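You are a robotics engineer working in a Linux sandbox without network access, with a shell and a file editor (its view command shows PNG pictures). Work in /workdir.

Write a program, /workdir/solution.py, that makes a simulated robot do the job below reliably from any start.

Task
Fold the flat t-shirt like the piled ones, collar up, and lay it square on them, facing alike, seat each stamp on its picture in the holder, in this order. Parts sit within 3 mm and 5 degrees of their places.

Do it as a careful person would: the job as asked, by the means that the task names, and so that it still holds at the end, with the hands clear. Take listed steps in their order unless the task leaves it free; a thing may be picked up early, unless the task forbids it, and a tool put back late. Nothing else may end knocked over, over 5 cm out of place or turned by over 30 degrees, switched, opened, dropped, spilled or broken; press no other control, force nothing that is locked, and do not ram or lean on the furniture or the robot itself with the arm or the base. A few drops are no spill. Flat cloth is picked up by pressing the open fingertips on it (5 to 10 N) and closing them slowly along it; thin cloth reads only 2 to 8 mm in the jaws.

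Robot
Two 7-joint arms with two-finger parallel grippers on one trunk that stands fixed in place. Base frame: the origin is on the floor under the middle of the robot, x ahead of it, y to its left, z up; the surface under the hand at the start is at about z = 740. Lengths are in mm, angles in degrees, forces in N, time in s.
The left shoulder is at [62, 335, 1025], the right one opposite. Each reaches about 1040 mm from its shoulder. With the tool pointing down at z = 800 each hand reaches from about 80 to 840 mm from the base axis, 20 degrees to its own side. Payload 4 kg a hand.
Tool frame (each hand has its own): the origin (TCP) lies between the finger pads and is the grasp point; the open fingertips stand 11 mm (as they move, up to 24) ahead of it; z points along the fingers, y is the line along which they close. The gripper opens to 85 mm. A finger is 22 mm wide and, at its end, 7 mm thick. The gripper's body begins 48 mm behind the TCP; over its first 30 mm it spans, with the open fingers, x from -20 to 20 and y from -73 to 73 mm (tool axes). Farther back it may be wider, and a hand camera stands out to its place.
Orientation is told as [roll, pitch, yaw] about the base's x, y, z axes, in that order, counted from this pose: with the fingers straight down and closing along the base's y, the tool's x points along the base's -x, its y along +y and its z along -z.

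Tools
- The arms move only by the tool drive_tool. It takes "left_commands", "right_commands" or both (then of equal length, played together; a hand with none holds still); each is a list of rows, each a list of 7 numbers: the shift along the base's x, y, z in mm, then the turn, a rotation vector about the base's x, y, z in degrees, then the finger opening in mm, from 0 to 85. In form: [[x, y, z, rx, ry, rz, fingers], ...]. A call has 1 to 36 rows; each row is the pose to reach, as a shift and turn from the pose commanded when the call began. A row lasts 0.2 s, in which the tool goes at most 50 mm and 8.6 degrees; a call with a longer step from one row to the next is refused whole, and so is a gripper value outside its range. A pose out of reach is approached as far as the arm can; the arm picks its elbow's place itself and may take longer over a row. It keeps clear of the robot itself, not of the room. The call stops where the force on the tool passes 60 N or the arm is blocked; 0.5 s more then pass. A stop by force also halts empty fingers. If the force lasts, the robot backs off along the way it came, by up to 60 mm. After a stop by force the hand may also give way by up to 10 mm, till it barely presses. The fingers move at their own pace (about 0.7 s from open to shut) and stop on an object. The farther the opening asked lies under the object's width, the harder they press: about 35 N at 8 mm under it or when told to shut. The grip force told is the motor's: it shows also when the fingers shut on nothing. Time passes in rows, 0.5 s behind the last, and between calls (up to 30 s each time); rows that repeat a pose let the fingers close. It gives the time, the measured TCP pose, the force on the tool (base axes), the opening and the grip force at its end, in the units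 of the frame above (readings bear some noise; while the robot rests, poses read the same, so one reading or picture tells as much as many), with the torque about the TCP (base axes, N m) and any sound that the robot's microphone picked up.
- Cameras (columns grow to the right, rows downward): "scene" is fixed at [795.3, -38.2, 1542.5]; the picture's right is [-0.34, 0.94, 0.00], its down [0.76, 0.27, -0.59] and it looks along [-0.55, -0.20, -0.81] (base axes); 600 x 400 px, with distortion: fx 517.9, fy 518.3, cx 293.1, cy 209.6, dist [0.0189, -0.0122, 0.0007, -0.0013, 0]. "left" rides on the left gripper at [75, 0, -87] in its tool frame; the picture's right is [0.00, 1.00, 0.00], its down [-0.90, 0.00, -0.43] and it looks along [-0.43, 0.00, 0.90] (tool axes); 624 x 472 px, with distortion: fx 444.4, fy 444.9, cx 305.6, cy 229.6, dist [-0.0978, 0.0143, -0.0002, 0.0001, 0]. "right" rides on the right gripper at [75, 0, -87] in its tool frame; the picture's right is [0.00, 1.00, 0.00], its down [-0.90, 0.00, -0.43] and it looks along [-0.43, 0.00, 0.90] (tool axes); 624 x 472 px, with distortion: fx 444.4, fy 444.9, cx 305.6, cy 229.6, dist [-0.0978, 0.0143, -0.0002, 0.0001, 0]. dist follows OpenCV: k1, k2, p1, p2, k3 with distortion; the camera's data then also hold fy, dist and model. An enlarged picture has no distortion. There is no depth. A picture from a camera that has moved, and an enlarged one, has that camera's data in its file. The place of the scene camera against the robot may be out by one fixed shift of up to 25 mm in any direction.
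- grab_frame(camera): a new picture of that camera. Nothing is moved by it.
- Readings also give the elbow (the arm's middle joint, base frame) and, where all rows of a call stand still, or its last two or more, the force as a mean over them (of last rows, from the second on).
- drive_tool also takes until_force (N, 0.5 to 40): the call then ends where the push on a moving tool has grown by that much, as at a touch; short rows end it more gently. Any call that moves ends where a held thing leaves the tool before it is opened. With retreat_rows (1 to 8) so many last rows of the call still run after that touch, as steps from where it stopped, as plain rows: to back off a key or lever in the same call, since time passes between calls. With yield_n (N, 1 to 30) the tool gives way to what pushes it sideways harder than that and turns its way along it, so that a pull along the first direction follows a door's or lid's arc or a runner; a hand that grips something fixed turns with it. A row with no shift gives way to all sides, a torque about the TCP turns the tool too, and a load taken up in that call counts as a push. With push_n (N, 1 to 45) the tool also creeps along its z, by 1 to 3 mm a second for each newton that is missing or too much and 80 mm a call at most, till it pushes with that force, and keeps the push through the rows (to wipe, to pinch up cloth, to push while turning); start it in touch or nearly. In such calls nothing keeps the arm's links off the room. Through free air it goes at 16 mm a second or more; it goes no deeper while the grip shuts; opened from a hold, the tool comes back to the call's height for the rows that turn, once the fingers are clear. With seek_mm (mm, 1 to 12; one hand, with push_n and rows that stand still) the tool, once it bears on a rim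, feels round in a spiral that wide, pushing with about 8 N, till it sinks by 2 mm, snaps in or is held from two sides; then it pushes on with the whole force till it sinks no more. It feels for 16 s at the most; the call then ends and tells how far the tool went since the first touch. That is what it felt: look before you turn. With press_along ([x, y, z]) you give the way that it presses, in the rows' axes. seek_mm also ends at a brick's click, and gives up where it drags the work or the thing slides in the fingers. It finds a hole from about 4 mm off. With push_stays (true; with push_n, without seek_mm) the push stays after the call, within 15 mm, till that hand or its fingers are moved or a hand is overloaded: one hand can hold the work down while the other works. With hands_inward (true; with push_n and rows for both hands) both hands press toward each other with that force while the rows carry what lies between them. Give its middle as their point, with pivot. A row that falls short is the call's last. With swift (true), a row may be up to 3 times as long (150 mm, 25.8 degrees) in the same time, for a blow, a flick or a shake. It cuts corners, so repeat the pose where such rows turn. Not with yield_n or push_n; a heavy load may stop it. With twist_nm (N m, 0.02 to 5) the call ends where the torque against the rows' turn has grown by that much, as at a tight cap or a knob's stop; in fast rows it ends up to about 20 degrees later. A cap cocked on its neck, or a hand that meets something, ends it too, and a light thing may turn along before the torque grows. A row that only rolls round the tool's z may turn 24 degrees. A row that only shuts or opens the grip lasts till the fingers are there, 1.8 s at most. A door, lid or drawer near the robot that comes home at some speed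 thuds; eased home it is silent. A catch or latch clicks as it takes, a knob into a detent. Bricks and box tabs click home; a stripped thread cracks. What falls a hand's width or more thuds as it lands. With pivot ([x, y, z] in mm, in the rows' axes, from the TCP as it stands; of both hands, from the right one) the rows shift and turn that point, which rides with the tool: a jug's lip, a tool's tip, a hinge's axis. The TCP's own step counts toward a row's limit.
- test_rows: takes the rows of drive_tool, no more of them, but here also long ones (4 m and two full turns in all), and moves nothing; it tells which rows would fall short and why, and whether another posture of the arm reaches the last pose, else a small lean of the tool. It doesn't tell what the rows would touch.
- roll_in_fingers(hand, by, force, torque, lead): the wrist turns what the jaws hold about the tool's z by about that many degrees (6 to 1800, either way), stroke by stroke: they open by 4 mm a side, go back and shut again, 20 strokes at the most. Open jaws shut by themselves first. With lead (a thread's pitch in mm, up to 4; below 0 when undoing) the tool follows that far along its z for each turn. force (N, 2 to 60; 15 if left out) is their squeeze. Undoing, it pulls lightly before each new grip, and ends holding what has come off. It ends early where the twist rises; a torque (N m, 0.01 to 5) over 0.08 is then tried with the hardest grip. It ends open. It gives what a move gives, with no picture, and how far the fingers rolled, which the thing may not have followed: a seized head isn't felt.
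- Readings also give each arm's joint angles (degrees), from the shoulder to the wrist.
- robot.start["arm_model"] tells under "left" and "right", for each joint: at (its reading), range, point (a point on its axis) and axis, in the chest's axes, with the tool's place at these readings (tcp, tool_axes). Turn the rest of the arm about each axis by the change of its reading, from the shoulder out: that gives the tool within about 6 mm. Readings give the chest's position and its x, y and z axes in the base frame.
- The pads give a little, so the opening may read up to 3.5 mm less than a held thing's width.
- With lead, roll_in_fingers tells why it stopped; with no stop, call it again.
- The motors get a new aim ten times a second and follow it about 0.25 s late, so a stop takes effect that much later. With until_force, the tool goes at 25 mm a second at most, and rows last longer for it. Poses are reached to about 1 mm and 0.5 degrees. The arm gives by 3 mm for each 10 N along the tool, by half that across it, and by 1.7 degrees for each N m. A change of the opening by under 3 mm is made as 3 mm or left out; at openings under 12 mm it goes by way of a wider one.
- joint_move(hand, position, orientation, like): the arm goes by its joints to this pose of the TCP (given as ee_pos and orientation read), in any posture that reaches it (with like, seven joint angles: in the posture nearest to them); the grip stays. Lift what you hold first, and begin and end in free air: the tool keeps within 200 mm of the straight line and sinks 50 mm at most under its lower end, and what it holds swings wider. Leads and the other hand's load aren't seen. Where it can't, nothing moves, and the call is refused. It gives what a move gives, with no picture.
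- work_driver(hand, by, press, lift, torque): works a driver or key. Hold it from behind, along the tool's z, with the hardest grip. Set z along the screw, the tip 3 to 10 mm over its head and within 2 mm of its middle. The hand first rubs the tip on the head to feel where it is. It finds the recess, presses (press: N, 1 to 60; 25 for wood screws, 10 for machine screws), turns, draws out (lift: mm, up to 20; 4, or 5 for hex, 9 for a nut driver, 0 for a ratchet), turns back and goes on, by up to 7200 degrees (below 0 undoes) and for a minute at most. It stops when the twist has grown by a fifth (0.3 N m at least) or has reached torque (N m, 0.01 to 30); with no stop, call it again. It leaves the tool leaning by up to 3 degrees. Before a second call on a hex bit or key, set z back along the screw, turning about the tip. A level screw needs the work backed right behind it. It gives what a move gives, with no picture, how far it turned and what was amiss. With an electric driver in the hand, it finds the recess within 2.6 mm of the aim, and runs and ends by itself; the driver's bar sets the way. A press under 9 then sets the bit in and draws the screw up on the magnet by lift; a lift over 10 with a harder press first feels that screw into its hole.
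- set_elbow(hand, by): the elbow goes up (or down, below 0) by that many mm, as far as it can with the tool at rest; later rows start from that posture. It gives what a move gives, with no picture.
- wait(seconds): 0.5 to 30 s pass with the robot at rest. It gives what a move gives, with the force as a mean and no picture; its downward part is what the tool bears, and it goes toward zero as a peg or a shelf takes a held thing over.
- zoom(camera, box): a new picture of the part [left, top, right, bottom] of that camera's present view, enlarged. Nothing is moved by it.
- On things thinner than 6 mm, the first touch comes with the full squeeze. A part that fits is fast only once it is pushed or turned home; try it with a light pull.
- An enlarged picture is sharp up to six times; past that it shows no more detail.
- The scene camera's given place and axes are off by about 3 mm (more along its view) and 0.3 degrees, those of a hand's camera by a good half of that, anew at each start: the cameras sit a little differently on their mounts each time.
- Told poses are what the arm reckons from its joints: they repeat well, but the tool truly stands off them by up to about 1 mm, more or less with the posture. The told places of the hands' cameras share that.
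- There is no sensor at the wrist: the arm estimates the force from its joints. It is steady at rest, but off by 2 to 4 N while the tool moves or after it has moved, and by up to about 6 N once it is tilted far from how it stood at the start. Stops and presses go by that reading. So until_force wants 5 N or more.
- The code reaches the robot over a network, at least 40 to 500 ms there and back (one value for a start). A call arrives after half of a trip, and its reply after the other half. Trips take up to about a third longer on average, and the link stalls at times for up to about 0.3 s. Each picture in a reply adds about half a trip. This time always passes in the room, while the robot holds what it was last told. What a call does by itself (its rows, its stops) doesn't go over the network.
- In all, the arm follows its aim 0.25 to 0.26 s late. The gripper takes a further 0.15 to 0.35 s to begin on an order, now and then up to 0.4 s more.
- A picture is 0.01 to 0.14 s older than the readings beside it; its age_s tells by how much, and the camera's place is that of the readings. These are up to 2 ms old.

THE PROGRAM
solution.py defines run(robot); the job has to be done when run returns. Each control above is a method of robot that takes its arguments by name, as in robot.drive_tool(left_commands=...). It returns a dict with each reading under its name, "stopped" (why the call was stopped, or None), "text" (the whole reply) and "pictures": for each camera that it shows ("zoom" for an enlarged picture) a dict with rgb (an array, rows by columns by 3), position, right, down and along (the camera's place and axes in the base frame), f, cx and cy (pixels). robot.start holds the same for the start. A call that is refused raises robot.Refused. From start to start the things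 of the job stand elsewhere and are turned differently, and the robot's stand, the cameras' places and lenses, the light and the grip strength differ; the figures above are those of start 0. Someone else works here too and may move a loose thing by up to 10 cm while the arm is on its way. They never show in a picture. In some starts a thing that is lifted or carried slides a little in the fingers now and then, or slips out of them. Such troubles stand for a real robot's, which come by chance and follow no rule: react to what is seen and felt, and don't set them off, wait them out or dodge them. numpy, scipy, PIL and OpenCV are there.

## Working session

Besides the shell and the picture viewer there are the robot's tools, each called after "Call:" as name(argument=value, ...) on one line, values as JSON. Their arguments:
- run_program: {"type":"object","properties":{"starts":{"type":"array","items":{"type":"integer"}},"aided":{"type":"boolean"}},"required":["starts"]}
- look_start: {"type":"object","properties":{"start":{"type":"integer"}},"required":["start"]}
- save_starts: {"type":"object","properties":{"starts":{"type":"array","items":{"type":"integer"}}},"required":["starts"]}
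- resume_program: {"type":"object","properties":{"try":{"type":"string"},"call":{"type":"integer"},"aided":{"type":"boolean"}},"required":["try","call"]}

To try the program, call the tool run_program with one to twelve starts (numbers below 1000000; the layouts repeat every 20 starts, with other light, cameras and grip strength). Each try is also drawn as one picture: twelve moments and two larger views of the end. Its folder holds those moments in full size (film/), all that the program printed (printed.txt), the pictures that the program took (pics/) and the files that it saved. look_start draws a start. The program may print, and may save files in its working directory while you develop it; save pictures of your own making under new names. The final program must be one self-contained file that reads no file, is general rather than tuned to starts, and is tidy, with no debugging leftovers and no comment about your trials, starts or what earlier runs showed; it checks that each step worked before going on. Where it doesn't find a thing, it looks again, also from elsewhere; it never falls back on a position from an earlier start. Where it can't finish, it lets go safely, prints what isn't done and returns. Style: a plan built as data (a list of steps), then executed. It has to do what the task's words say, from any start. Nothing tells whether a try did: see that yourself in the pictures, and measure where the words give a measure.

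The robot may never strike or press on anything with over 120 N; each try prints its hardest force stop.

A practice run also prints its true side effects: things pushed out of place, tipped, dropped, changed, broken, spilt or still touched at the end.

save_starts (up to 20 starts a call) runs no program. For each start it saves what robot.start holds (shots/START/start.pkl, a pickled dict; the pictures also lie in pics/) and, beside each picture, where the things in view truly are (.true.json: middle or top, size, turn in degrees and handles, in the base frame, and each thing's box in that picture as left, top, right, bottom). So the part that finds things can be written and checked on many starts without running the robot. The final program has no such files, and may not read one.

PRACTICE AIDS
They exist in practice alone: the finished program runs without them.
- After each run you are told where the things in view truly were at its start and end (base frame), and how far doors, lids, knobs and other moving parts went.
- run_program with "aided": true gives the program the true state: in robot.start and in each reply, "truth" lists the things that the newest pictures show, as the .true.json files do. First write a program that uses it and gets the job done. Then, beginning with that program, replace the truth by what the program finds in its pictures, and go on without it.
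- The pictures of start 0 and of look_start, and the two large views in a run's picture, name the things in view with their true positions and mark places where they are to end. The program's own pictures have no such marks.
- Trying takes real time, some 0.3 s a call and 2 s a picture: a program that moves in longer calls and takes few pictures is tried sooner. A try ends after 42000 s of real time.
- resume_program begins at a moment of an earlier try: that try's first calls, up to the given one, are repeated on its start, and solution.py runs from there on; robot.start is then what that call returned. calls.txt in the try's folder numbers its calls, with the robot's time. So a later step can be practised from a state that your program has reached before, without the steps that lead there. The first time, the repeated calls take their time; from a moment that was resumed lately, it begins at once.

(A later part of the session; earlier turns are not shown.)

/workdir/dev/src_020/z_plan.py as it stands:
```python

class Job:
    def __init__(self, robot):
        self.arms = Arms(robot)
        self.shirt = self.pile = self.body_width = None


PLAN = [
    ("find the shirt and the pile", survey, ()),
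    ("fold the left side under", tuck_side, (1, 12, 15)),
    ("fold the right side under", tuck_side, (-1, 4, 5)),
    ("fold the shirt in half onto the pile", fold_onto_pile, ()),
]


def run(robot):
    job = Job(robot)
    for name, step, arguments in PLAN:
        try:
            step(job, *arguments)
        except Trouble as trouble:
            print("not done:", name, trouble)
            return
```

View /workdir/dev/c.jpg

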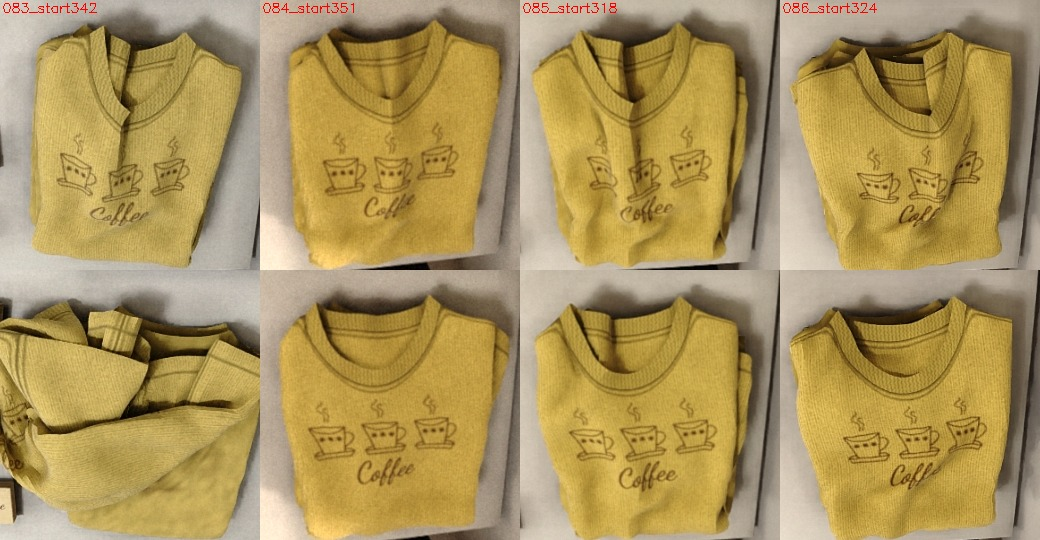

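```bash
cd /workdir && cat src/b_cloth.py && cat src/z_plan.py && cat build.sh && ls src dev | head -100
```

```text
# ---------------------------------------------------------------- seeing cloth

PILE_TOP = 40.0      # height of the pile over the table
PILE_RIM = 32.0      # height at which its outline shows
LAID_RIM = 54.0      # the same for a shirt laid on it


class Outline:
    """A shirt from above, flat or folded, in a frame at the middle of its near edge that points to the collar."""

    def __init__(self, blob):
        self.middle = blob.middle
        rough = Frame(blob.middle, edge_angle(blob.rim))
        self.trace(blob.rim, Frame(rough.spot(rough.local(blob.rim)[:, 0].min(), 0.0), rough.angle))
        body = np.arange(0.12 * self.length, min(0.8 * self.length, 225))
        centres = (self.edge(1, body) + self.edge(-1, body)) / 2
        slope, offset = np.polyfit(body, centres, 1)
        near = np.median(self.near(offset + np.arange(-60, 60)))
        self.trace(blob.rim, Frame(self.frame.spot(near, offset + slope * near),
                                   self.frame.angle + math.degrees(math.atan(slope))))
        self.collar = self.find_collar()

    def trace(self, rim, frame):
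        self.frame, self.rim = frame, frame.local(rim)
        self.length = self.rim[:, 0].max()

    def extreme(self, axis, sign, places):
        """The rim's outermost coordinate along an axis, at places on the other axis."""
        near = np.abs(self.rim[:, 1 - axis] - np.asarray(places, float)[..., None]) < 1.6
        values = np.where(near, sign * self.rim[:, axis], -np.inf).max(-1)
        return sign * np.where(np.isfinite(values), values, 0.0)

    def edge(self, side, along):
        return self.extreme(1, side, along)

    def near(self, across):
        return self.extreme(0, -1, across)

    def far(self, across):
        return self.extreme(0, 1, across)

    def width(self, first, last):
        along = np.arange(first, last)
        return float(np.median(self.edge(1, along) - self.edge(-1, along)))

    def find_collar(self):
        """How far across the collar's middle lies: it is a notch between two peaks in the far edge."""
        across = np.arange(-160, 161)
        far = ndimage.gaussian_filter1d(self.far(across), 1.5)
        middles, halves = np.meshgrid(np.arange(70, len(across) - 70), np.arange(30, 62))
        best = (far[middles - halves] + far[middles + halves]).argmax()
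        return float(across[middles.flat[best]])


def cloth_mask(seen):
    return ndimage.binary_opening((seen.yellow > 0.16) & (seen.warm > 0.3) & ~seen.hidden, iterations=2)


def cloth_blobs(picture, height):
    seen = colours(picture)
    return blobs(picture, cloth_mask(seen), seen.hidden, height, 6000)


def overlook(hand, spot):
    """A hand's pose for a view of the table round a spot, clear of the trunk, the wall and the other hand."""
    if hand == "left":
        eye = np.clip(spot, [400, 0], [680, 320])
        return camera_on(eye, eye, 570)
    eye = np.clip(np.add(spot, [100, 0]), [520, -320], [720, 0])
    return camera_on(np.clip(np.subtract(spot, [15, 0]), eye - [190, 110], eye + [0, 110]), eye, 430)


def find_cloth(arms, hand, spots, height, fits):
    """Looks at the spots in turn till a cloth fits; a cut one gets another look, its near end between the fingers."""
    for spot in spots:
        for leeway in (0, 25, 50):
            arms.move({hand: overlook(hand, spot)})
            found = sorted(cloth_blobs(arms.picture(hand), height), key=lambda blob: np.linalg.norm(blob.middle - spot))
            for blob in found:
                if blob.cut <= leeway and fits(blob):
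                    return Outline(blob)
            cut = [blob for blob in found if blob.cut and np.linalg.norm(blob.middle - spot) < 250]
            if not cut:
                break
            ahead, aside = cut[0].rim.T
            near_end = aside[ahead <= np.percentile(ahead, 30)]
            spot = np.array([cut[0].middle[0] - 25, (near_end.min() + near_end.max()) / 2])
    return None


def look_at_shirt(job):
    spots = [(520, 100), (620, 120), (440, 220)]
    if job.shirt:
        spots.insert(0, job.shirt.frame.spot(0.45 * job.shirt.length, 0.0))
    job.arms.go({"right": overlook("right", job.pile.middle)})
    shirt = find_cloth(job.arms, "left", spots, 5.0, lambda blob: blob.area > 45000 and np.ptp(blob.rim[:, 0]) > 300)
    if shirt is None:
        raise Trouble("the shirt is not to be seen lying open")
    job.shirt_stayed = job.shirt is not None and np.linalg.norm(shirt.middle - job.shirt.middle) < 4
    job.shirt = shirt
    LOG("shirt:", job.shirt)


def look_at_pile(job, height=PILE_RIM):
    spots = [(400, -310), (560, -310), (400, -150)]
    if job.pile:
        spots.insert(0, job.pile.middle)
    pile = find_cloth(job.arms, "right", spots, height,
                      lambda blob: blob.area > 25000 and np.ptp(blob.rim, axis=0).max() < 340)
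    if pile is None:
        raise Trouble("the pile is not to be seen")
    job.pile = pile
    LOG("pile:", pile)


def lies_as_seen(arms, hand, shirt):
    """Whether, near the fingers, a hand's camera shows no table inside the shirt's outline and no cloth outside."""
    picture = arms.picture(hand)
    seen = colours(picture)
    pixels = np.argwhere((seen.lit & ~seen.hidden)[::12, ::12]) * 12
    spots = back_project(picture, pixels[:, ::-1], 8.0)
    near = np.linalg.norm(spots - arms.tips(hand)[:2], axis=1) < 130
    rim, pixels = shirt.rim[::4].astype(np.float32), tuple(pixels[near].T)
    depth = np.array([cv2.pointPolygonTest(rim, tuple(spot), True) for spot in shirt.frame.local(spots[near])])
    wrong = (cloth_mask(seen)[pixels] & (depth < -12)) | ((seen.warm[pixels] < 0.22) & (depth > 12))
    LOG("as seen", hand, "%.3f" % wrong.mean())
    return wrong.sum() <= 0.04 * wrong.size


def survey(job):
    """Turns both cameras to the table, well clear of the wall, and finds the pile and the shirt."""
    job.arms.take_posture()
    look_at_pile(job)
    look_at_shirt(job)
    job.body_width = job.shirt.width(30, 200)


# ---------------------------------------------------------------- folding

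# The way of each side's fold line, as steps inward and heights. The second side stays low to spare the first fold.
TUCK_UP = {1: [(15, 70), (55, 130), (115, 172), (175, 180)], -1: [(25, 65), (70, 115), (120, 145), (155, 165)]}
TUCK_DOWN = {1: [(150, 150), (60, 62), (30, 35)], -1: [(138, 138), (60, 62), (30, 35)]}
SPREAD = {1: (-1, -3), -1: (5, 10)}             # how far inside the pile's half width a side is pinched: hem, shoulder
PINCH_ACROSS = {"left": 36.0, "right": -36.0}   # the two pinches on the strip's middle line
SIDE_YAW = {"left": 270.0, "right": 90.0}       # there the hands stand back to back, with their cameras outward
PINCH_LEAN = {"left": 29.0, "right": 1.0}       # and lean apart, so that they keep clear of each other
CARRY_LEAN = {"left": 32.0, "right": 3.0}       # a little more for the carry; much more would pleat the hanging cloth
WRIST_AHEAD = 410.0                             # with the wrist farther back, the upright upper arm may tip to the wall


def pinch(job, spots, axes, opening, least):
    """Presses the open fingertips on the shirt at the spots and closes them along it, on at least so much cloth."""
    arms = job.arms

    def over(height):
        return {hand: tips_at([*spots[hand], TABLE + height], axes[hand], opening) for hand in HANDS}
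    arms.go(over(90), over(35))
    if not job.shirt_stayed and not all(lies_as_seen(arms, hand, job.shirt) for hand in HANDS):
        raise Trouble("the shirt has moved")
    arms.go(over(5), pace=10)
    arms.set_fingers(HANDS, [opening, *np.linspace(opening, 0, round(opening / 13) + 1)], push_n=7)
    if min(arms.opening(hand) for hand in HANDS) < least:
        raise Trouble("the pinch holds too little cloth")


def fold_line(job, side, hem_width):
    """The ends of a side's fold line in the shirt's frame; `hem_width` is the width with that side still open."""
    shirt, half = job.shirt, job.pile.width(40, 170) / 2 - 3
    flap = job.body_width / 2 - half + SPREAD[side][0]
    hem = np.median(shirt.edge(-side, np.arange(15, 60))) + side * (hem_width - flap)
    shoulder = shirt.collar + side * (half - SPREAD[side][1])
    top = max(shirt.far(shoulder + side * 15), shirt.far(shoulder - side * 15) - 15)
    return np.array([[np.clip(shirt.near(hem), -6, 6) + 18, hem], [top - 22, shoulder]])


def is_tucked(shirt, side, ends):
    """Whether a side's edge runs straight and near to its fold line."""
    along = np.arange(*ends[:, 0])
    beyond = side * (shirt.edge(side, along) - np.interp(along, *ends.T))
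    LOG("tucked %.0f %.0f" % (beyond.max(), beyond.max() - np.median(beyond)))
    return beyond.max() < min(45, np.median(beyond) + 22)


def swing_under(job, side, ends):
    """Lifts the shirt by a fold line till the side hangs, and lays it down again with the side beneath."""
    arms = job.arms
    spots = dict(zip(("right", "left"), job.shirt.frame.spot(*ends.T)))
    line = Frame(spots["right"], bearing(spots["left"] - spots["right"]))
    axes = {"right": tool_axes(180 + line.angle), "left": tool_axes(180 + line.angle, 22 * line.along)}
    pinch(job, spots, axes, 42, 1.5)
    held = {hand: line.local(arms.tips(hand))[0] for hand in HANDS}
    held["left"] += 2

    def at(inward, height, opening=0.0):
        return {hand: tips_at(line.point(held[hand], -side * inward, height), axes[hand], opening) for hand in HANDS}
    arms.move(*(at(*way) for way in TUCK_UP[side]), pace=28)
    arms.go(*(at(*way) for way in TUCK_DOWN[side]), pace=25)
    arms.go(at(-2, 10), pace=15)
    arms.set_fingers(HANDS, [20])
    arms.go(at(-6, 40, 20), pace=15)
    arms.go(at(-6, 200, 20))


def tuck_side(job, side):
    """Folds a side of the shirt under, and looks anew each time till it is seen to lie folded."""
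    hem_width = job.shirt.width(15, 60)
    for _ in range(4):
        try:
            swing_under(job, side, fold_line(job, side, hem_width))
        except Trouble as trouble:
            print("trying again:", trouble)
            job.arms.let_go()
        look_at_shirt(job)
        if is_tucked(job.shirt, side, fold_line(job, side, hem_width)):
            return
    raise Trouble("the side does not stay folded")


def side_by_side(frame, hand, pitch=0.0, roll=0.0):
    """Axes of a hand on a line across the frame; `roll` goes from 0 at the pinch to 1 for the carry."""
    lean = PINCH_LEAN[hand] + roll * (CARRY_LEAN[hand] - PINCH_LEAN[hand])
    return leaning(pitch * frame.along) @ tool_axes(SIDE_YAW[hand] + frame.angle, -lean * frame.across)


def pinch_middle(job):
    """Pinches the folded strip through all its layers on its middle line, and gives that line's frame."""
    arms = job.arms
    for least in (5.5, 5.5, 3.0, 3.0):
        look_at_pile(job)
        strip, fold = job.shirt, job.shirt.length / 2 - 5
        near_fold = np.arange(fold - 20, fold + 20)
        centre = np.median(strip.edge(1, near_fold) + strip.edge(-1, near_fold)) / 2
        line = Frame(strip.frame.spot(fold, centre), strip.frame.angle)
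        axes = {hand: side_by_side(line, hand) for hand in HANDS}
        arms.go({"left": Pose(line.point(0, 170, 300), axes["left"], 60),
                 "right": Pose(line.point(-60, -200, 300), axes["right"], 60)})
        try:
            pinch(job, {hand: line.spot(0.0, PINCH_ACROSS[hand]) for hand in HANDS}, axes, 80, least)
            return line
        except Trouble as trouble:
            print("trying again:", trouble)
        arms.let_go()
        arms.park()
        look_at_shirt(job)
    raise Trouble("the folded strip cannot be picked up")


def fold_onto_pile(job):
    """Lifts the strip by its middle line, so that it hangs in half, and lays it on the pile, collar end first.

    The hands stay close together while it hangs, or the sleeves' weight would swing the sides open.
    """
    arms = job.arms
    source = pinch_middle(job)
    job.pile_under = job.pile
    target = Frame(job.pile.frame.spot(job.pile.length / 2 - 103, 3.0), job.pile.frame.angle)
    held = {hand: source.local(arms.tips(hand))[1] for hand in HANDS}

    def at(frame, along, height, pitch, roll=1.0, opening=0.0):
        if frame is target:
            ahead = max(frame.spot(along, held["right"])[0] - WRIST_AHEAD, 0.0)
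            pitch = min(pitch, math.degrees(ahead / (WRIST + FINGERTIP)))
        return {hand: tips_at(frame.point(along, held[hand], height), side_by_side(frame, hand, pitch, roll), opening)
                for hand in HANDS}
    arms.go(at(source, 0, 130, 10, roll=0.8), at(source, 0, 270, 20), pace=25)
    arms.go(at(target, 260, 270, 28), pace=35)
    arms.go(at(target, 260, PILE_TOP + 202, 28), at(target, 197, PILE_TOP + 148, 18),
            at(target, 118, PILE_TOP + 82, 2), pace=20)
    arms.go(at(target, 36, PILE_TOP + 22, -16), pace=18)
    if min(arms.opening(hand) for hand in HANDS) < 1.5:
        raise Trouble("the shirt has slipped from the fingers")
    arms.set_fingers(HANDS, [26])
    arms.go(at(target, 29, PILE_TOP + 60, -16, opening=26), pace=15)
    arms.go(at(target, 80, PILE_TOP + 190, -8, opening=26))
    arms.park()


# ---------------------------------------------------------------- tidying the laid shirt

RESTING = {"left": 1.0, "right": 7.0}   # heights over the pile at which fingertips bear lightly on the laid shirt
AJAR = 20.0                             # opening of the fingers meanwhile, since shut ones would nip the cloth
RIDGE, PLEAT = 0.03, 0.055              # how sharp a shadow line each of these throws, at the least


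def look_at_laid(job):
    """The laid shirt's rim and the middle of its collar, in the frame of the pile under it."""
    look_at_pile(job, LAID_RIM)
    top, under = job.pile, job.pile_under.frame
    return under.local(top.frame.spot(*top.rim.T)), under.local(top.frame.spot(top.length, top.collar))


def neck_shadow(job):
    """How sharp a shadow line runs lengthwise through the neck of the laid shirt that was just looked at."""
    top, picture = job.pile, job.arms.picture("right")
    neck = np.array([[top.frame.point(top.length - behind, top.collar + across, LAID_RIM - 6)
                      for across in range(-30, 31)] for behind in range(16, 46)])
    shade = np.log(sample(picture, picture["rgb"][..., :2].mean(-1), neck) + 4)
    steps = np.median(ndimage.gaussian_filter(shade, (2, 1.5), order=(0, 1)), axis=0)
    LOG("sticks pleat %.3f" % np.abs(steps).max())
    return np.abs(steps).max()


def stretch(job, along, middle):
    """Rests the fingertips near both sides of the laid shirt and draws them apart, leaning away from the wall."""
    arms, frame = job.arms, job.pile_under.frame
    axes = {"left": side_by_side(frame, "left"), "right": tool_axes(180 + frame.angle, -10 * frame.across)}

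    def at(apart, rise):
        return {hand: tips_at(frame.point(along, middle + side * apart, PILE_TOP + RESTING[hand] + rise),
                              axes[hand], AJAR) for hand, side in zip(HANDS, (1, -1))}
    arms.go(at(50, 63), at(50, 25))
    arms.go(at(50, 0), at(64, 0), pace=5)
    arms.go(at(64, 63), pace=20)


def smooth_top(job):
    """Draws out a ridge or a pleat, if there is one, at the shoulders and at the chest."""
    for least in (RIDGE, PLEAT):
        _, collar = look_at_laid(job)
        if np.abs(collar - [job.pile_under.length, 0]).max() > 35 or neck_shadow(job) < least:
            return
        for behind in (38, 105):
            stretch(job, collar[0] - behind, max(collar[1], -6))
        job.arms.park()


def over_pile(job, along, across, height):
    """The right hand upright, with its right fingertip at a place in the pile's frame."""
    frame = job.pile_under.frame
    return {"right": tips_at(frame.point(along, across + AJAR / 2, height), tool_axes(180 + frame.angle), AJAR)}


def tidy_edge(job):
    """Pushes the hem's left corner back in, if it has swung out; the fingertips pass just over the pile under it."""
    under = job.pile_under
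    for _ in range(2):
        rim, collar = look_at_laid(job)
        along, across = max(rim[rim[:, 0] > under.length / 2], key=lambda spot: spot[1])
        edge = under.rim[:, 1].max() + np.clip(collar[1], -6, 0)
        LOG("sticks out %.0f at %.0f, collar %.0f" % (across - edge, along, collar[1]))
        if not 10 < across - edge < 60:
            return
        over, beside = (over_pile(job, along - 8, across + 25, height) for height in (150, PILE_TOP + 5))
        job.arms.go(over, beside)
        job.arms.move(over_pile(job, along - 8, edge - 4, PILE_TOP + 5), pace=6, until_force=8)
        job.arms.go(beside, over, pace=20)


def check_pile(job):
    """Compares the laid shirt's outline and collar with the pile under it."""
    rim, _ = look_at_laid(job)
    top, under = job.pile, job.pile_under
    edges = np.abs([rim.min(0) - under.rim.min(0), rim.max(0) - under.rim.max(0)]).max()
    size = np.abs(np.ptp(rim, axis=0) - np.ptp(under.rim, axis=0)).max()
    print("laid shirt: edges within %.0f mm and size within %.0f mm of the pile's, collar %.0f mm off its middle"
          % (edges, size, abs(top.collar)))
    if edges > 60:
        raise Trouble("the shirt does not lie folded on the pile")
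    if max(edges, size, abs(top.collar)) > 25:
        print("not done: the shirt is not quite square on the pile")
    if neck_shadow(job) > PLEAT:
        print("not done: the shirt does not lie smooth at its collar")


# ---------------------------------------------------------------- the plan

class Job:
    """The arms, and what has been seen of the things."""

    def __init__(self, robot):
        self.arms = Arms(robot)
        self.shirt = self.body_width = self.pile = self.pile_under = self.pockets = None
        self.shirt_stayed = False   # whether two looks in a row showed the shirt in the same place


def make_room(job):
    job.arms.go({"left": Pose(PARK["left"] + [-30, 200, 0], tool_axes(250), 85.0)})


def clear_hands(job):
    job.arms.park()


PLAN = [
    ("find the pile and the shirt", survey, ()),
    ("fold the shirt's left side under", tuck_side, (1,)),
    ("fold the shirt's right side under", tuck_side, (-1,)),
    ("fold the shirt in half onto the pile", fold_onto_pile, ()),
    ("smooth the shirt", smooth_top, ()),
    ("push in what sticks out", tidy_edge, ()),
    ("check the shirt on the pile", check_pile, ()),
    ("take the left hand aside", make_room, ()),
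    ("read the pictures in the holder", read_holder, ()),
    ("find the stamps", find_stamps, ()),
    ("seat the stamp of the right pocket", seat_stamp, (0,)),
    ("seat the stamp of the middle pocket", seat_stamp, (1,)),
    ("seat the stamp of the left pocket", seat_stamp, (2,)),
    ("check the stamps in the holder", check_holder, ()),
    ("take the hands clear", clear_hands, ()),
]


def run(robot):
    job = Job(robot)
    for index, (name, step, arguments) in enumerate(PLAN):
        try:
            step(job, *arguments)
        except Exception as trouble:
            print("stopped, since", trouble)
            print("not done:", "; ".join(name for name, _, _ in PLAN[index:]))
            with contextlib.suppress(robot.Refused):
                job.arms.let_go()
            return
        print("done:", name)
#!/bin/sh
# no args = clean final build (LOG lines stripped); args = dev tails
cd /workdir
if [ $# -eq 0 ]; then cat src/*.py | grep -v '^ *LOG(' > solution.py; else cat src/*.py > solution.py; fi
for f in "$@"; do cat dev/$f >> solution.py; done; python3 -m py_compile solution.py
dev:
away.py
ba.py
c.jpg
c_stamps_024.txt
c_stamps_026.txt
c_stamps_old.txt
cam.py
cc.py
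chk_tuck.py
clean_029.txt
clean_034.txt
clean_036.txt
clean_039.txt
clean_042.txt
clean_052.txt
clean_065.txt
close.py
corner.py
dbg.py
e1.py
e2.py
e3.py
e4.py
el.py
el2.py
ev.py
ev2.py
ev3.py
flat.py
h.jpg
hf.py
kin.py
lib0.py
m.jpg
m030.jpg
m031.jpg
m032.jpg
m2.jpg
m_left.jpg
m_right.jpg
m_scene.jpg
mk14.py
mk15.py
mk16.py
mont.py
noaway.py
o1.txt
p14.pkl
pat.py
pd.py
pl.py
prof.py
pv.py
pv2.py
pv3.py
pv4.py
pv5.py
pv6.py
r1.py
rec.pkl
rec.py
rec0.pkl
rec2.py
rec3.py
reg.pkl
reg.py
s.jpg
src_020
src_029
src_034
src_036
src_039
src_042
src_052
src_065
ss.py
st.py
st2.py
st3.py
st4.npy
st4.py
strips.py
sum.py
t1.py
t10.py
t11.py
t12.py
t13.py
t14.py
t15.py
t16.py
t17.py
t2.py
t3.py
t4.py
t5.py
t6.py
t7.py
t8.py
```

```bash
cd /workdir && cat src/a_base.py && cat src/t16.py && diff src/b_cloth.py dev/src_065/b_cloth.py
```

```text
"""Fold a t-shirt onto its pile, then seat three stamps in their holder.

Lengths are in mm and angles in degrees, in the robot's base frame.
"""
import contextlib
import math
from collections import namedtuple

import cv2
import numpy as np
from scipy import ndimage, optimize
from scipy.spatial.transform import Rotation

HANDS = ("left", "right")
TABLE = 740.0        # height of the table top
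FINGERTIP = 24.0     # the shut fingertips stand this far ahead of the TCP
WRIST = 310.0        # the wrist lies this far behind it
CAMERA_MOUNT = np.array([75.0, 0.0, -87.0])
CAMERA_TILT = 25.0   # with this lean of the tool its camera looks straight down
DOWN = np.diag([-1.0, 1.0, -1.0])
PARK = {"left": np.array([480.0, 200.0, 1080.0]), "right": np.array([450.0, -260.0, 1060.0])}
POSTURE = {"left": [12, 18, -8, 85, 0, 78, -20], "right": [48, 18, 46, 91, -10, 78, 0]}


class Trouble(Exception):
    """A step cannot be finished."""


# ---------------------------------------------------------------- geometry

Pose = namedtuple("Pose", "place axes opening")


def heading(angle):
    return np.array([math.cos(math.radians(angle)), math.sin(math.radians(angle))])


def bearing(vector):
    return math.degrees(math.atan2(vector[1], vector[0]))


def wrapped(angle, period=360.0):
    return (angle + period / 2) % period - period / 2


def leaning(lean):
    """The rotation that swings downward fingers toward the level vector `lean`, by its length."""
    return Rotation.from_rotvec([lean[1], -lean[0], 0.0], degrees=True).as_matrix()


def tool_axes(yaw, lean=(0.0, 0.0)):
    return leaning(lean) @ Rotation.from_euler("z", yaw, degrees=True).as_matrix() @ DOWN


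def attitude(axes):
    """Yaw and lean of tool axes."""
    level = axes[:2, 2]
    lean = level / max(np.linalg.norm(level), 1e-9) * math.degrees(math.acos(np.clip(-axes[2, 2], -1, 1)))
    return np.array([bearing(-(leaning(lean).T @ axes)[:2, 0]), *lean])


def tips_at(point, axes, opening):
    """The pose that has the lowest corner of the fingertips at the height of `point`."""
    corner = np.array([0.0, 0.0, 11.0 * abs(axes[2, 0])])
    return Pose(np.asarray(point, float) + corner - FINGERTIP * axes[:, 2], axes, opening)


def camera_on(spot, eye, height):
    """The pose that has a hand's camera at `height` over the spot `eye`, looking at `spot`, picture top ahead."""
    aim = np.degrees(np.arctan2(np.subtract(spot, eye), height))
    axes = tool_axes(180, [CAMERA_TILT + aim[0], aim[1]])
    return Pose(np.array([*eye, TABLE + height]) - axes @ CAMERA_MOUNT, axes, 85.0)


class Frame:
    """Level axes: `along` points at the angle, `across` to the left of it."""

    def __init__(self, origin, angle):
        self.origin, self.angle = np.array(origin, float), angle
        self.along, self.across = heading(angle), heading(angle + 90)

    def spot(self, along, across):
        return self.origin + np.multiply.outer(along, self.along) + np.multiply.outer(across, self.across)

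    def point(self, along, across, height):
        return np.array([*self.spot(along, across), TABLE + height])

    def local(self, spots):
        return (np.asarray(spots)[..., :2] - self.origin) @ np.array([self.along, self.across]).T


# ---------------------------------------------------------------- the arms

class Arms:
    """Moves the hands through poses and keeps the latest readings."""

    def __init__(self, robot):
        self.robot, self.readings = robot, robot.start
        self.asked = {hand: 85.0 for hand in HANDS}

    def pose(self, hand):
        turn = Rotation.from_euler("xyz", self.readings[hand + "_orientation"], degrees=True)
        return Pose(np.array(self.readings[hand + "_ee_pos"], float), turn.as_matrix() @ DOWN, self.asked[hand])

    def tips(self, hand):
        pose = self.pose(hand)
        return pose.place + FINGERTIP * pose.axes[:, 2]

    def opening(self, hand):
        return self.readings[hand + "_opening"]

    def picture(self, camera):
        reply = self.robot.grab_frame(camera=camera)
        self.readings = {**self.readings, **reply}
        return reply["pictures"][camera]

    def zoom(self, picture, camera, points):
        """An enlarged picture of the part of `picture` that holds the points."""
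        pixels = project(picture, points).reshape(-1, 2)
        corners = np.clip([pixels.min(0), pixels.max(0)], 0, picture["rgb"].shape[1::-1])
        return self.robot.zoom(camera=camera, box=corners.round().astype(int).ravel().tolist())["pictures"]["zoom"]

    def drive(self, rows, **options):
        """Plays one call of poses for each hand in `rows`; tells why it stopped, or None."""
        commands = {}
        for hand, poses in rows.items():
            start = self.pose(hand)
            commands[hand + "_commands"] = [
                [*(pose.place - start.place).tolist(),
                 *Rotation.from_matrix(pose.axes @ start.axes.T).as_rotvec(degrees=True).tolist(),
                 float(pose.opening)] for pose in poses]
            self.asked[hand] = poses[-1].opening
        self.readings = self.robot.drive_tool(**commands, **options)
        return self.readings["stopped"]

    def rows_through(self, ways, pace):
        hands = [hand for hand in HANDS if any(hand in way for way in ways)]
        last = {hand: self.pose(hand) for hand in hands}
        rows = {hand: [] for hand in hands}
        for way in ways:
            goal = {**last, **way}
            shifts = {hand: goal[hand].place - last[hand].place for hand in hands}
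            turns = {hand: wrapped(attitude(goal[hand].axes) - attitude(last[hand].axes)) for hand in hands}
            count = max(1, *(math.ceil(np.linalg.norm(shift) / pace) for shift in shifts.values()),
                        *(math.ceil(np.linalg.norm(turn) / 7.0) for turn in turns.values()))
            for hand in hands:
                for share in np.arange(1, count + 1) / count:
                    yaw, *lean = attitude(last[hand].axes) + share * turns[hand]
                    rows[hand].append(Pose(last[hand].place + share * shifts[hand], tool_axes(yaw, lean),
                                           goal[hand].opening))
            last = goal
        return rows

    def move(self, *ways, pace=40.0, **options):
        """Goes through the ways, each a dict from hand to pose, at `pace` mm a row; tells why it stopped, or None."""
        rows = self.rows_through(ways, pace)
        count = len(next(iter(rows.values())))
        for first in range(0, count, 36):
            part = {hand: poses[first:first + 36] for hand, poses in rows.items()}
            stopped = self.drive(part, **options)
            if stopped:
                return stopped
            if any(self.miss(hand, poses[-1]) > 12 for hand, poses in part.items()):
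                return "a hand fell short of its aim"
        return None

    def miss(self, hand, pose):
        return np.linalg.norm(self.pose(hand).place - pose.place)

    def go(self, *ways, pace=40.0):
        """A move that has to arrive."""
        stopped = self.move(*ways, pace=pace)
        if stopped:
            raise Trouble("a move ended early: " + stopped)

    def shifted(self, hand, shift, opening=None):
        pose = self.pose(hand)
        return Pose(pose.place + shift, pose.axes, pose.opening if opening is None else opening)

    def set_fingers(self, hands, openings, **options):
        """Takes the fingers through the openings while the hands stand still."""
        return self.drive({hand: [self.shifted(hand, 0.0, opening) for opening in openings] for hand in hands},
                          **options)

    def unwind(self, hand):
        """Takes an arm to its usual posture, with the camera outward and the elbow to the room."""
        self.readings = self.robot.joint_move(hand=hand, position=PARK[hand].tolist(), orientation=[0, 0, 180],
                                              like=POSTURE[hand])

    def take_posture(self):
        """Brings the hands away from the wall, then unwinds the arms."""
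        self.go({hand: Pose(PARK[hand], self.pose(hand).axes, 85.0) for hand in HANDS})
        for hand in HANDS:
            self.unwind(hand)

    def rise(self):
        """Raises hands that are low straight up, clear of all that lies on the table."""
        rises = {hand: TABLE + 180 - self.tips(hand)[2] for hand in HANDS}
        if max(rises.values()) > 0:
            self.move({hand: self.shifted(hand, [0, 0, rise]) for hand, rise in rises.items() if rise > 0}, pace=25)

    def let_go(self):
        """Lowers shut hands till what they hold is borne, opens them and raises them."""
        shut = [hand for hand in HANDS if self.asked[hand] < 40]
        if shut:
            drop = min(self.tips(hand)[2] for hand in shut) - TABLE - 8
            if drop > 0:
                self.move({hand: self.shifted(hand, [0, 0, -drop]) for hand in shut}, pace=5, until_force=6)
            self.set_fingers(shut, [max(self.opening(hand) for hand in shut) + 15])
        self.rise()

    def park(self):
        self.rise()
        self.go({hand: Pose(PARK[hand], tool_axes(250), 85.0) for hand in HANDS})


# ---------------------------------------------------------------- pictures

def project(picture, points):
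    """Columns and rows at which points show in a picture; far outside it for points out of view."""
    offset = np.asarray(points, float) - picture["position"]
    depth = np.maximum(offset @ picture["along"], 1e-6)
    x, y = offset @ picture["right"] / depth, offset @ picture["down"] / depth
    k1, k2, p1, p2, k3 = picture.get("dist", np.zeros(5))
    r2 = x * x + y * y
    gain = 1 + r2 * (k1 + r2 * (k2 + r2 * k3))
    column = picture["f"] * (x * gain + 2 * p1 * x * y + p2 * (r2 + 2 * x * x)) + picture["cx"]
    row = picture.get("fy", picture["f"]) * (y * gain + p1 * (r2 + 2 * y * y) + 2 * p2 * x * y) + picture["cy"]
    return np.where((r2 < 1.5)[..., None], np.stack([column, row], -1), -1e4)


def back_project(picture, pixels, height):
    """The spots, at a height over the table, that pixels show."""
    lens = np.array([[picture["f"], 0, picture["cx"]], [0, picture.get("fy", picture["f"]), picture["cy"]], [0, 0, 1]])
    flat = cv2.undistortPoints(np.array(pixels, float).reshape(-1, 1, 2), lens,
                               np.array(picture.get("dist", np.zeros(5)), float)).reshape(-1, 2)
    rays = flat[:, :1] * picture["right"] + flat[:, 1:] * picture["down"] + picture["along"]
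    return (picture["position"] + rays * (TABLE + height - picture["position"][2]) / rays[:, 2:])[:, :2]


def sample(picture, layer, points):
    """Values of a picture-sized layer at an array of points; zero out of view."""
    return ndimage.map_coordinates(layer, np.moveaxis(project(picture, points), -1, 0)[::-1], order=1)


Colours = namedtuple("Colours", "yellow warm lit hidden")


def colours(picture, blur=1.0):
    """How much yellower and warmer than the table each pixel is, and which ones the open black fingers hide."""
    red, green, blue = (cv2.GaussianBlur(picture["rgb"].astype(np.float32), (0, 0), blur) + 4).transpose(2, 0, 1)
    yellow, warm = (2 * green - red - blue) / green, (red - blue) / green
    bright = np.maximum(np.maximum(red, green), blue)
    lit = bright > 0.3 * np.percentile(bright, 90)
    table = lit & (yellow < 0.22) & (np.abs(warm - 0.1) < 0.4)
    if table.sum() > 500:
        yellow, warm = yellow - np.median(yellow[table]), warm - np.median(warm[table])
    rows, columns = np.indices(lit.shape) / np.reshape(lit.shape, (2, 1, 1))
    fingers = (rows > 0.58) & (np.abs(columns - 0.5) > 0.22)
    labels, _ = ndimage.label(ndimage.binary_opening(fingers & ~lit & (np.abs(warm) < 0.35), iterations=3))
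    hidden = np.isin(labels, labels[-1][labels[-1] > 0])
    return Colours(yellow, warm, lit, hidden)


Blob = namedtuple("Blob", "rim area middle cut")   # cut: pixels of its rim at a finger or the picture's border


def blobs(picture, mask, hidden, height, least_area):
    """The patches of a mask as seen at a height over the table, largest first."""
    unseen = ndimage.binary_dilation(np.pad(hidden[1:-1, 1:-1], 1, constant_values=True), iterations=4)
    found = []
    for contour in cv2.findContours(mask.astype(np.uint8), cv2.RETR_EXTERNAL, cv2.CHAIN_APPROX_NONE)[0]:
        if len(contour) < 30:
            continue
        rim = back_project(picture, contour, height)
        moments = cv2.moments(rim.astype(np.float32))
        if moments["m00"] > least_area:
            middle = np.array([moments["m10"], moments["m01"]]) / moments["m00"]
            found.append(Blob(rim, moments["m00"], middle, unseen[contour[:, 0, 1], contour[:, 0, 0]].sum()))
    return sorted(found, key=lambda blob: -blob.area)


def edge_angle(rim, reach=8):
    """The angle, within 45 degrees of the x axis, that most of a rim runs along or across."""
    chords = np.roll(rim, -reach, 0) - np.roll(rim, reach, 0)
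    angles = np.degrees(np.arctan2(chords[:, 1], chords[:, 0]))
    trials = np.arange(-45, 45, 0.25)
    votes = np.exp(-(wrapped(angles[:, None] - trials, 90) / 5) ** 2).sum(0)
    return float(trials[votes.argmax()])
cat: src/t16.py: No such file or directory
```

```bash
cd /workdir && cat dev/t16.py dev/dbg.py dev/pv5.py; diff src/b_cloth.py dev/src_065/b_cloth.py; ls runs | tail -14
```

```text
import os,types
D={300: ([241.4, -348.5], -3.42, 226.5, [[-1.0, -92.0], [226.0, 91.0]]), 318: ([246.3, -362.3], 0.55, 230.6, [[-1.0, -93.0], [231.0, 93.0]]), 324: ([247.6, -365.9], 6.01, 231.3, [[-1.0, -93.0], [231.0, 92.0]]), 342: ([253.7, -327.1], -6.99, 227.3, [[-1.0, -92.0], [227.0, 92.0]]), 351: ([244.9, -392.1], -3.56, 229.9, [[-1.0, -94.0], [230.0, 93.0]]), 352: ([252.7, -363.0], -0.06, 229.1, [[-1.0, -93.0], [229.0, 92.0]]), 345: ([236.9, -339.0], -2.31, 228.9, [[-1.0, -93.0], [229.0, 92.0]]), 350: ([338.2, -355.4], -1.45, 223.3, [[-1.0, -92.0], [223.0, 91.0]]), 334: ([239.1, -341.3], 0.5, 227.7, [[-1.0, -92.0], [228.0, 92.0]]), 340: ([243.8, -344.6], -3.72, 225.7, [[-1.0, -91.0], [226.0, 91.0]]), 341: ([238.9, -342.0], 1.23, 227.9, [[-1.0, -92.0], [228.0, 92.0]]), 347: ([282.2, -350.4], 1.99, 225.9, [[-1.0, -92.0], [226.0, 91.0]])}
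def run(robot):
    job=Job(robot); arms=job.arms
    o,a,L,rim=D[int(os.getcwd().split('start')[-1])]; F=Frame(o,a)
    job.pile=job.pile_under=types.SimpleNamespace(frame=F,length=L,rim=np.array(rim),middle=F.spot(L/2,0))
    smooth_top(job); tidy_edge(job); check_pile(job)

# ---- development only
import time as _time, sys as _sys
_T0=_time.time(); _drive=Arms.drive; _N=[0]; HOOK=[None]; _LOG=open('dbg.txt','w')
def _logged(self,rows,**o):
    r=_drive(self,rows,**o); L=self.readings; f=lambda v:' '.join('%.0f'%x for x in v)
    fr=_sys._getframe(1)
    while fr.f_code.co_name in ('move','go','set_fingers'): fr=fr.f_back
    print('  #%s t%.0f w%.0f'%(fr.f_code.co_name[:8],L['time_s'],_time.time()-_T0),' | '.join('%s %s F %s op %.1f E %s j7 %.0f'%(h[0],f(self.tips(h)),f(L[h+'_force']),L[h+'_opening'],f(L[h+'_elbow']),L[h+'_joint angles'][6]) for h in rows),(r or '')[:160],flush=True,file=_LOG)
    if HOOK[0]: HOOK[0](self,fr.f_code.co_name,rows,o)
    return r
Arms.drive=_logged
def zoom_at(arms,P,half):
    pic=arms.robot.start['pictures'].get('scene') or arms.picture('scene')
    arms.robot.start['pictures']['scene']=pic
    x,y=project(pic,P); r=half*pic['f']/((np.array(P)-pic['position'])@pic['along'])
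    x=np.clip(x,r,600-r); y=np.clip(y,r*.75,400-r*.75)
    if x>-1e3: arms.robot.zoom(camera='scene',box=[int(max(0,x-r)),int(max(0,y-r*.75)),int(min(600,x+r)),int(min(400,y+r*.75))])
def hook_cloth(arms,name,rows,o):
    if name in ('tuck_side','fold_onto_pile') and arms.asked['left']==0:
        P=(arms.tips('left')+arms.tips('right'))/2; P[2]=(P[2]+740)/2
        zoom_at(arms,P,300)
def LOG(*a,quiet=False):
    if not quiet: print(*a,flush=True,file=_LOG)
np.set_printoptions(suppress=True,precision=1,linewidth=200)
Outline.__str__=lambda self:"%.0f x %.0f mm at %.0f, %.0f, turned %.1f degrees"%(self.length,np.ptp(self.rim[:,1]),*self.frame.spot(self.length/2,0.0),self.frame.angle)
import cv2,glob,sys,numpy as np
t=[]
for r in sys.argv[1:]:
    d=glob.glob(f'runs/{r}_*')[0]; R=sorted(glob.glob(d+'/pics/*right.png')); c=[]
    for f in (R[1],R[-1]):
        im=cv2.imread(f)[70:340,182:442]; c.append(np.clip(im*(210/np.percentile(im,97)),0,255).astype(np.uint8))
    cv2.putText(c[0],d[5:],(2,12),0,.45,(0,0,255),1); t.append(np.vstack(c))
    print(d,[l.strip()[7:] for l in open(d+'/dbg.txt') if l.startswith('sticks')],[l[6:15] for l in open(d+'/dbg.txt') if l.startswith('pile')])
cv2.imwrite('dev/c.jpg',np.hstack(t),[1,92])
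281,283c281,282
< RESTING = {"left": 1.0, "right": 7.0}   # heights over the pile at which fingertips bear lightly on the laid shirt
< AJAR = 20.0                             # opening of the fingers meanwhile, since shut ones would nip the cloth
< RIDGE, PLEAT = 0.03, 0.055              # how sharp a shadow line each of these throws, at the least
---
> # Openings of a smoothing stroke, and how far the hand sinks meanwhile, since opening fingertips draw back.
> STROKE = [(50, 0), (58, 1), (66, 2), (74, 4), (82, 6)]
293,294c292,293
< def neck_shadow(job):
<     """How sharp a shadow line runs lengthwise through the neck of the laid shirt that was just looked at."""
---
> def is_pleated(job):
>     """Whether a shadow line runs lengthwise through the neck of the laid shirt that was just looked at."""
301c300
<     return np.abs(steps).max()
---
>     return np.abs(steps).max() > 0.055
304,314c303,306
< def stretch(job, along, middle):
<     """Rests the fingertips near both sides of the laid shirt and draws them apart, leaning away from the wall."""
<     arms, frame = job.arms, job.pile_under.frame
<     axes = {"left": side_by_side(frame, "left"), "right": tool_axes(180 + frame.angle, -10 * frame.across)}
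< 
<     def at(apart, rise):
<         return {hand: tips_at(frame.point(along, middle + side * apart, PILE_TOP + RESTING[hand] + rise),
<                               axes[hand], AJAR) for hand, side in zip(HANDS, (1, -1))}
<     arms.go(at(50, 63), at(50, 25))
<     arms.go(at(50, 0), at(64, 0), pace=5)
<     arms.go(at(64, 63), pace=20)
---
> def over_pile(job, along, across, height, opening):
>     """The right hand upright, closing across the pile."""
>     frame = job.pile_under.frame
>     return {"right": tips_at(frame.point(along, across, height), tool_axes(180 + frame.angle), opening)}
318,331c310,319
<     """Draws out a ridge or a pleat, if there is one, at the shoulders and at the chest."""
<     for least in (RIDGE, PLEAT):
<         _, collar = look_at_laid(job)
<         if np.abs(collar - [job.pile_under.length, 0]).max() > 35 or neck_shadow(job) < least:
<             return
<         for behind in (38, 105):
<             stretch(job, collar[0] - behind, max(collar[1], -6))
<         job.arms.park()
< 
< 
< def over_pile(job, along, across, height):
<     """The right hand upright, with its right fingertip at a place in the pile's frame."""
<     frame = job.pile_under.frame
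<     return {"right": tips_at(frame.point(along, across + AJAR / 2, height), tool_axes(180 + frame.angle), AJAR)}
---
>     """Draws out a pleat, if there is one: the fingertips rest astride it, at the collar and on the chest, and open."""
>     arms = job.arms
>     _, collar = look_at_laid(job)
>     if np.abs(collar - [job.pile_under.length, 0]).max() > 35 or not is_pleated(job):
>         return
>     for along in collar[0] - np.array([26, 95]):
>         arms.go(*(over_pile(job, along, collar[1], height, 50) for height in (150, PILE_TOP + 32)))
>         arms.move(over_pile(job, along, collar[1], PILE_TOP - 4, 50), pace=5, until_force=5)
>         arms.drive({"right": [arms.shifted("right", [0, 0, -sink], opening) for opening, sink in STROKE]}, push_n=4)
>         arms.go({"right": arms.shifted("right", [0, 0, 90])}, pace=20)
344c332
<         over, beside = (over_pile(job, along - 8, across + 25, height) for height in (150, PILE_TOP + 5))
---
>         over, beside = (over_pile(job, along - 8, across + 25, height, 0) for height in (150, PILE_TOP + 5))
346c334
<         job.arms.move(over_pile(job, along - 8, edge - 4, PILE_TOP + 5), pace=6, until_force=8)
---
>         job.arms.move(over_pile(job, along - 8, edge - 4, PILE_TOP + 5, 0), pace=6, until_force=8)
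362c350
<     if neck_shadow(job) > PLEAT:
---
>     if is_pleated(job):
073_start352
074_start342
075_start351
076_start324
077_start318
078_start340
079_start352
080_start324
081_start324
082_start324
083_start342
084_start351
085_start318
086_start324
```

```bash
cd /workdir && cat dev/t17.py; for r in runs/08[0-6]*; do echo == $r; cat $r/printed.txt | cut -c1-220 | head -30; done
```

```text
def run(robot):
    job=Job(robot); arms=job.arms; arms.asked={h:0 for h in HANDS}
    def shots():
        arms.picture('left'); arms.picture('right')
    shots()
    arms.set_fingers(HANDS,[20]); robot.wait(seconds=1)
    shots()
== runs/080_start324
laid shirt: edges within 22 mm and size within 41 mm of the pile's, collar 4 mm off its middle
not done: the shirt is not quite square on the pile
not done: the shirt does not lie smooth at its collar
== runs/081_start324
== runs/082_start324
== runs/083_start342
laid shirt: edges within 89 mm and size within 82 mm of the pile's, collar 27 mm off its middle
Traceback (most recent call last):
  File "solution.py", line 1328, in run
    smooth_top(job); tidy_edge(job); check_pile(job)
                                     ~~~~~~~~~~^^^^^
  File "solution.py", line 649, in check_pile
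    raise Trouble("the shirt does not lie folded on the pile")
<run_path>.Trouble: the shirt does not lie folded on the pile
== runs/084_start351
laid shirt: edges within 13 mm and size within 21 mm of the pile's, collar 22 mm off its middle
== runs/085_start318
laid shirt: edges within 9 mm and size within 7 mm of the pile's, collar 16 mm off its middle
not done: the shirt does not lie smooth at its collar
== runs/086_start324
laid shirt: edges within 12 mm and size within 12 mm of the pile's, collar 8 mm off its middle
not done: the shirt does not lie smooth at its collar
```

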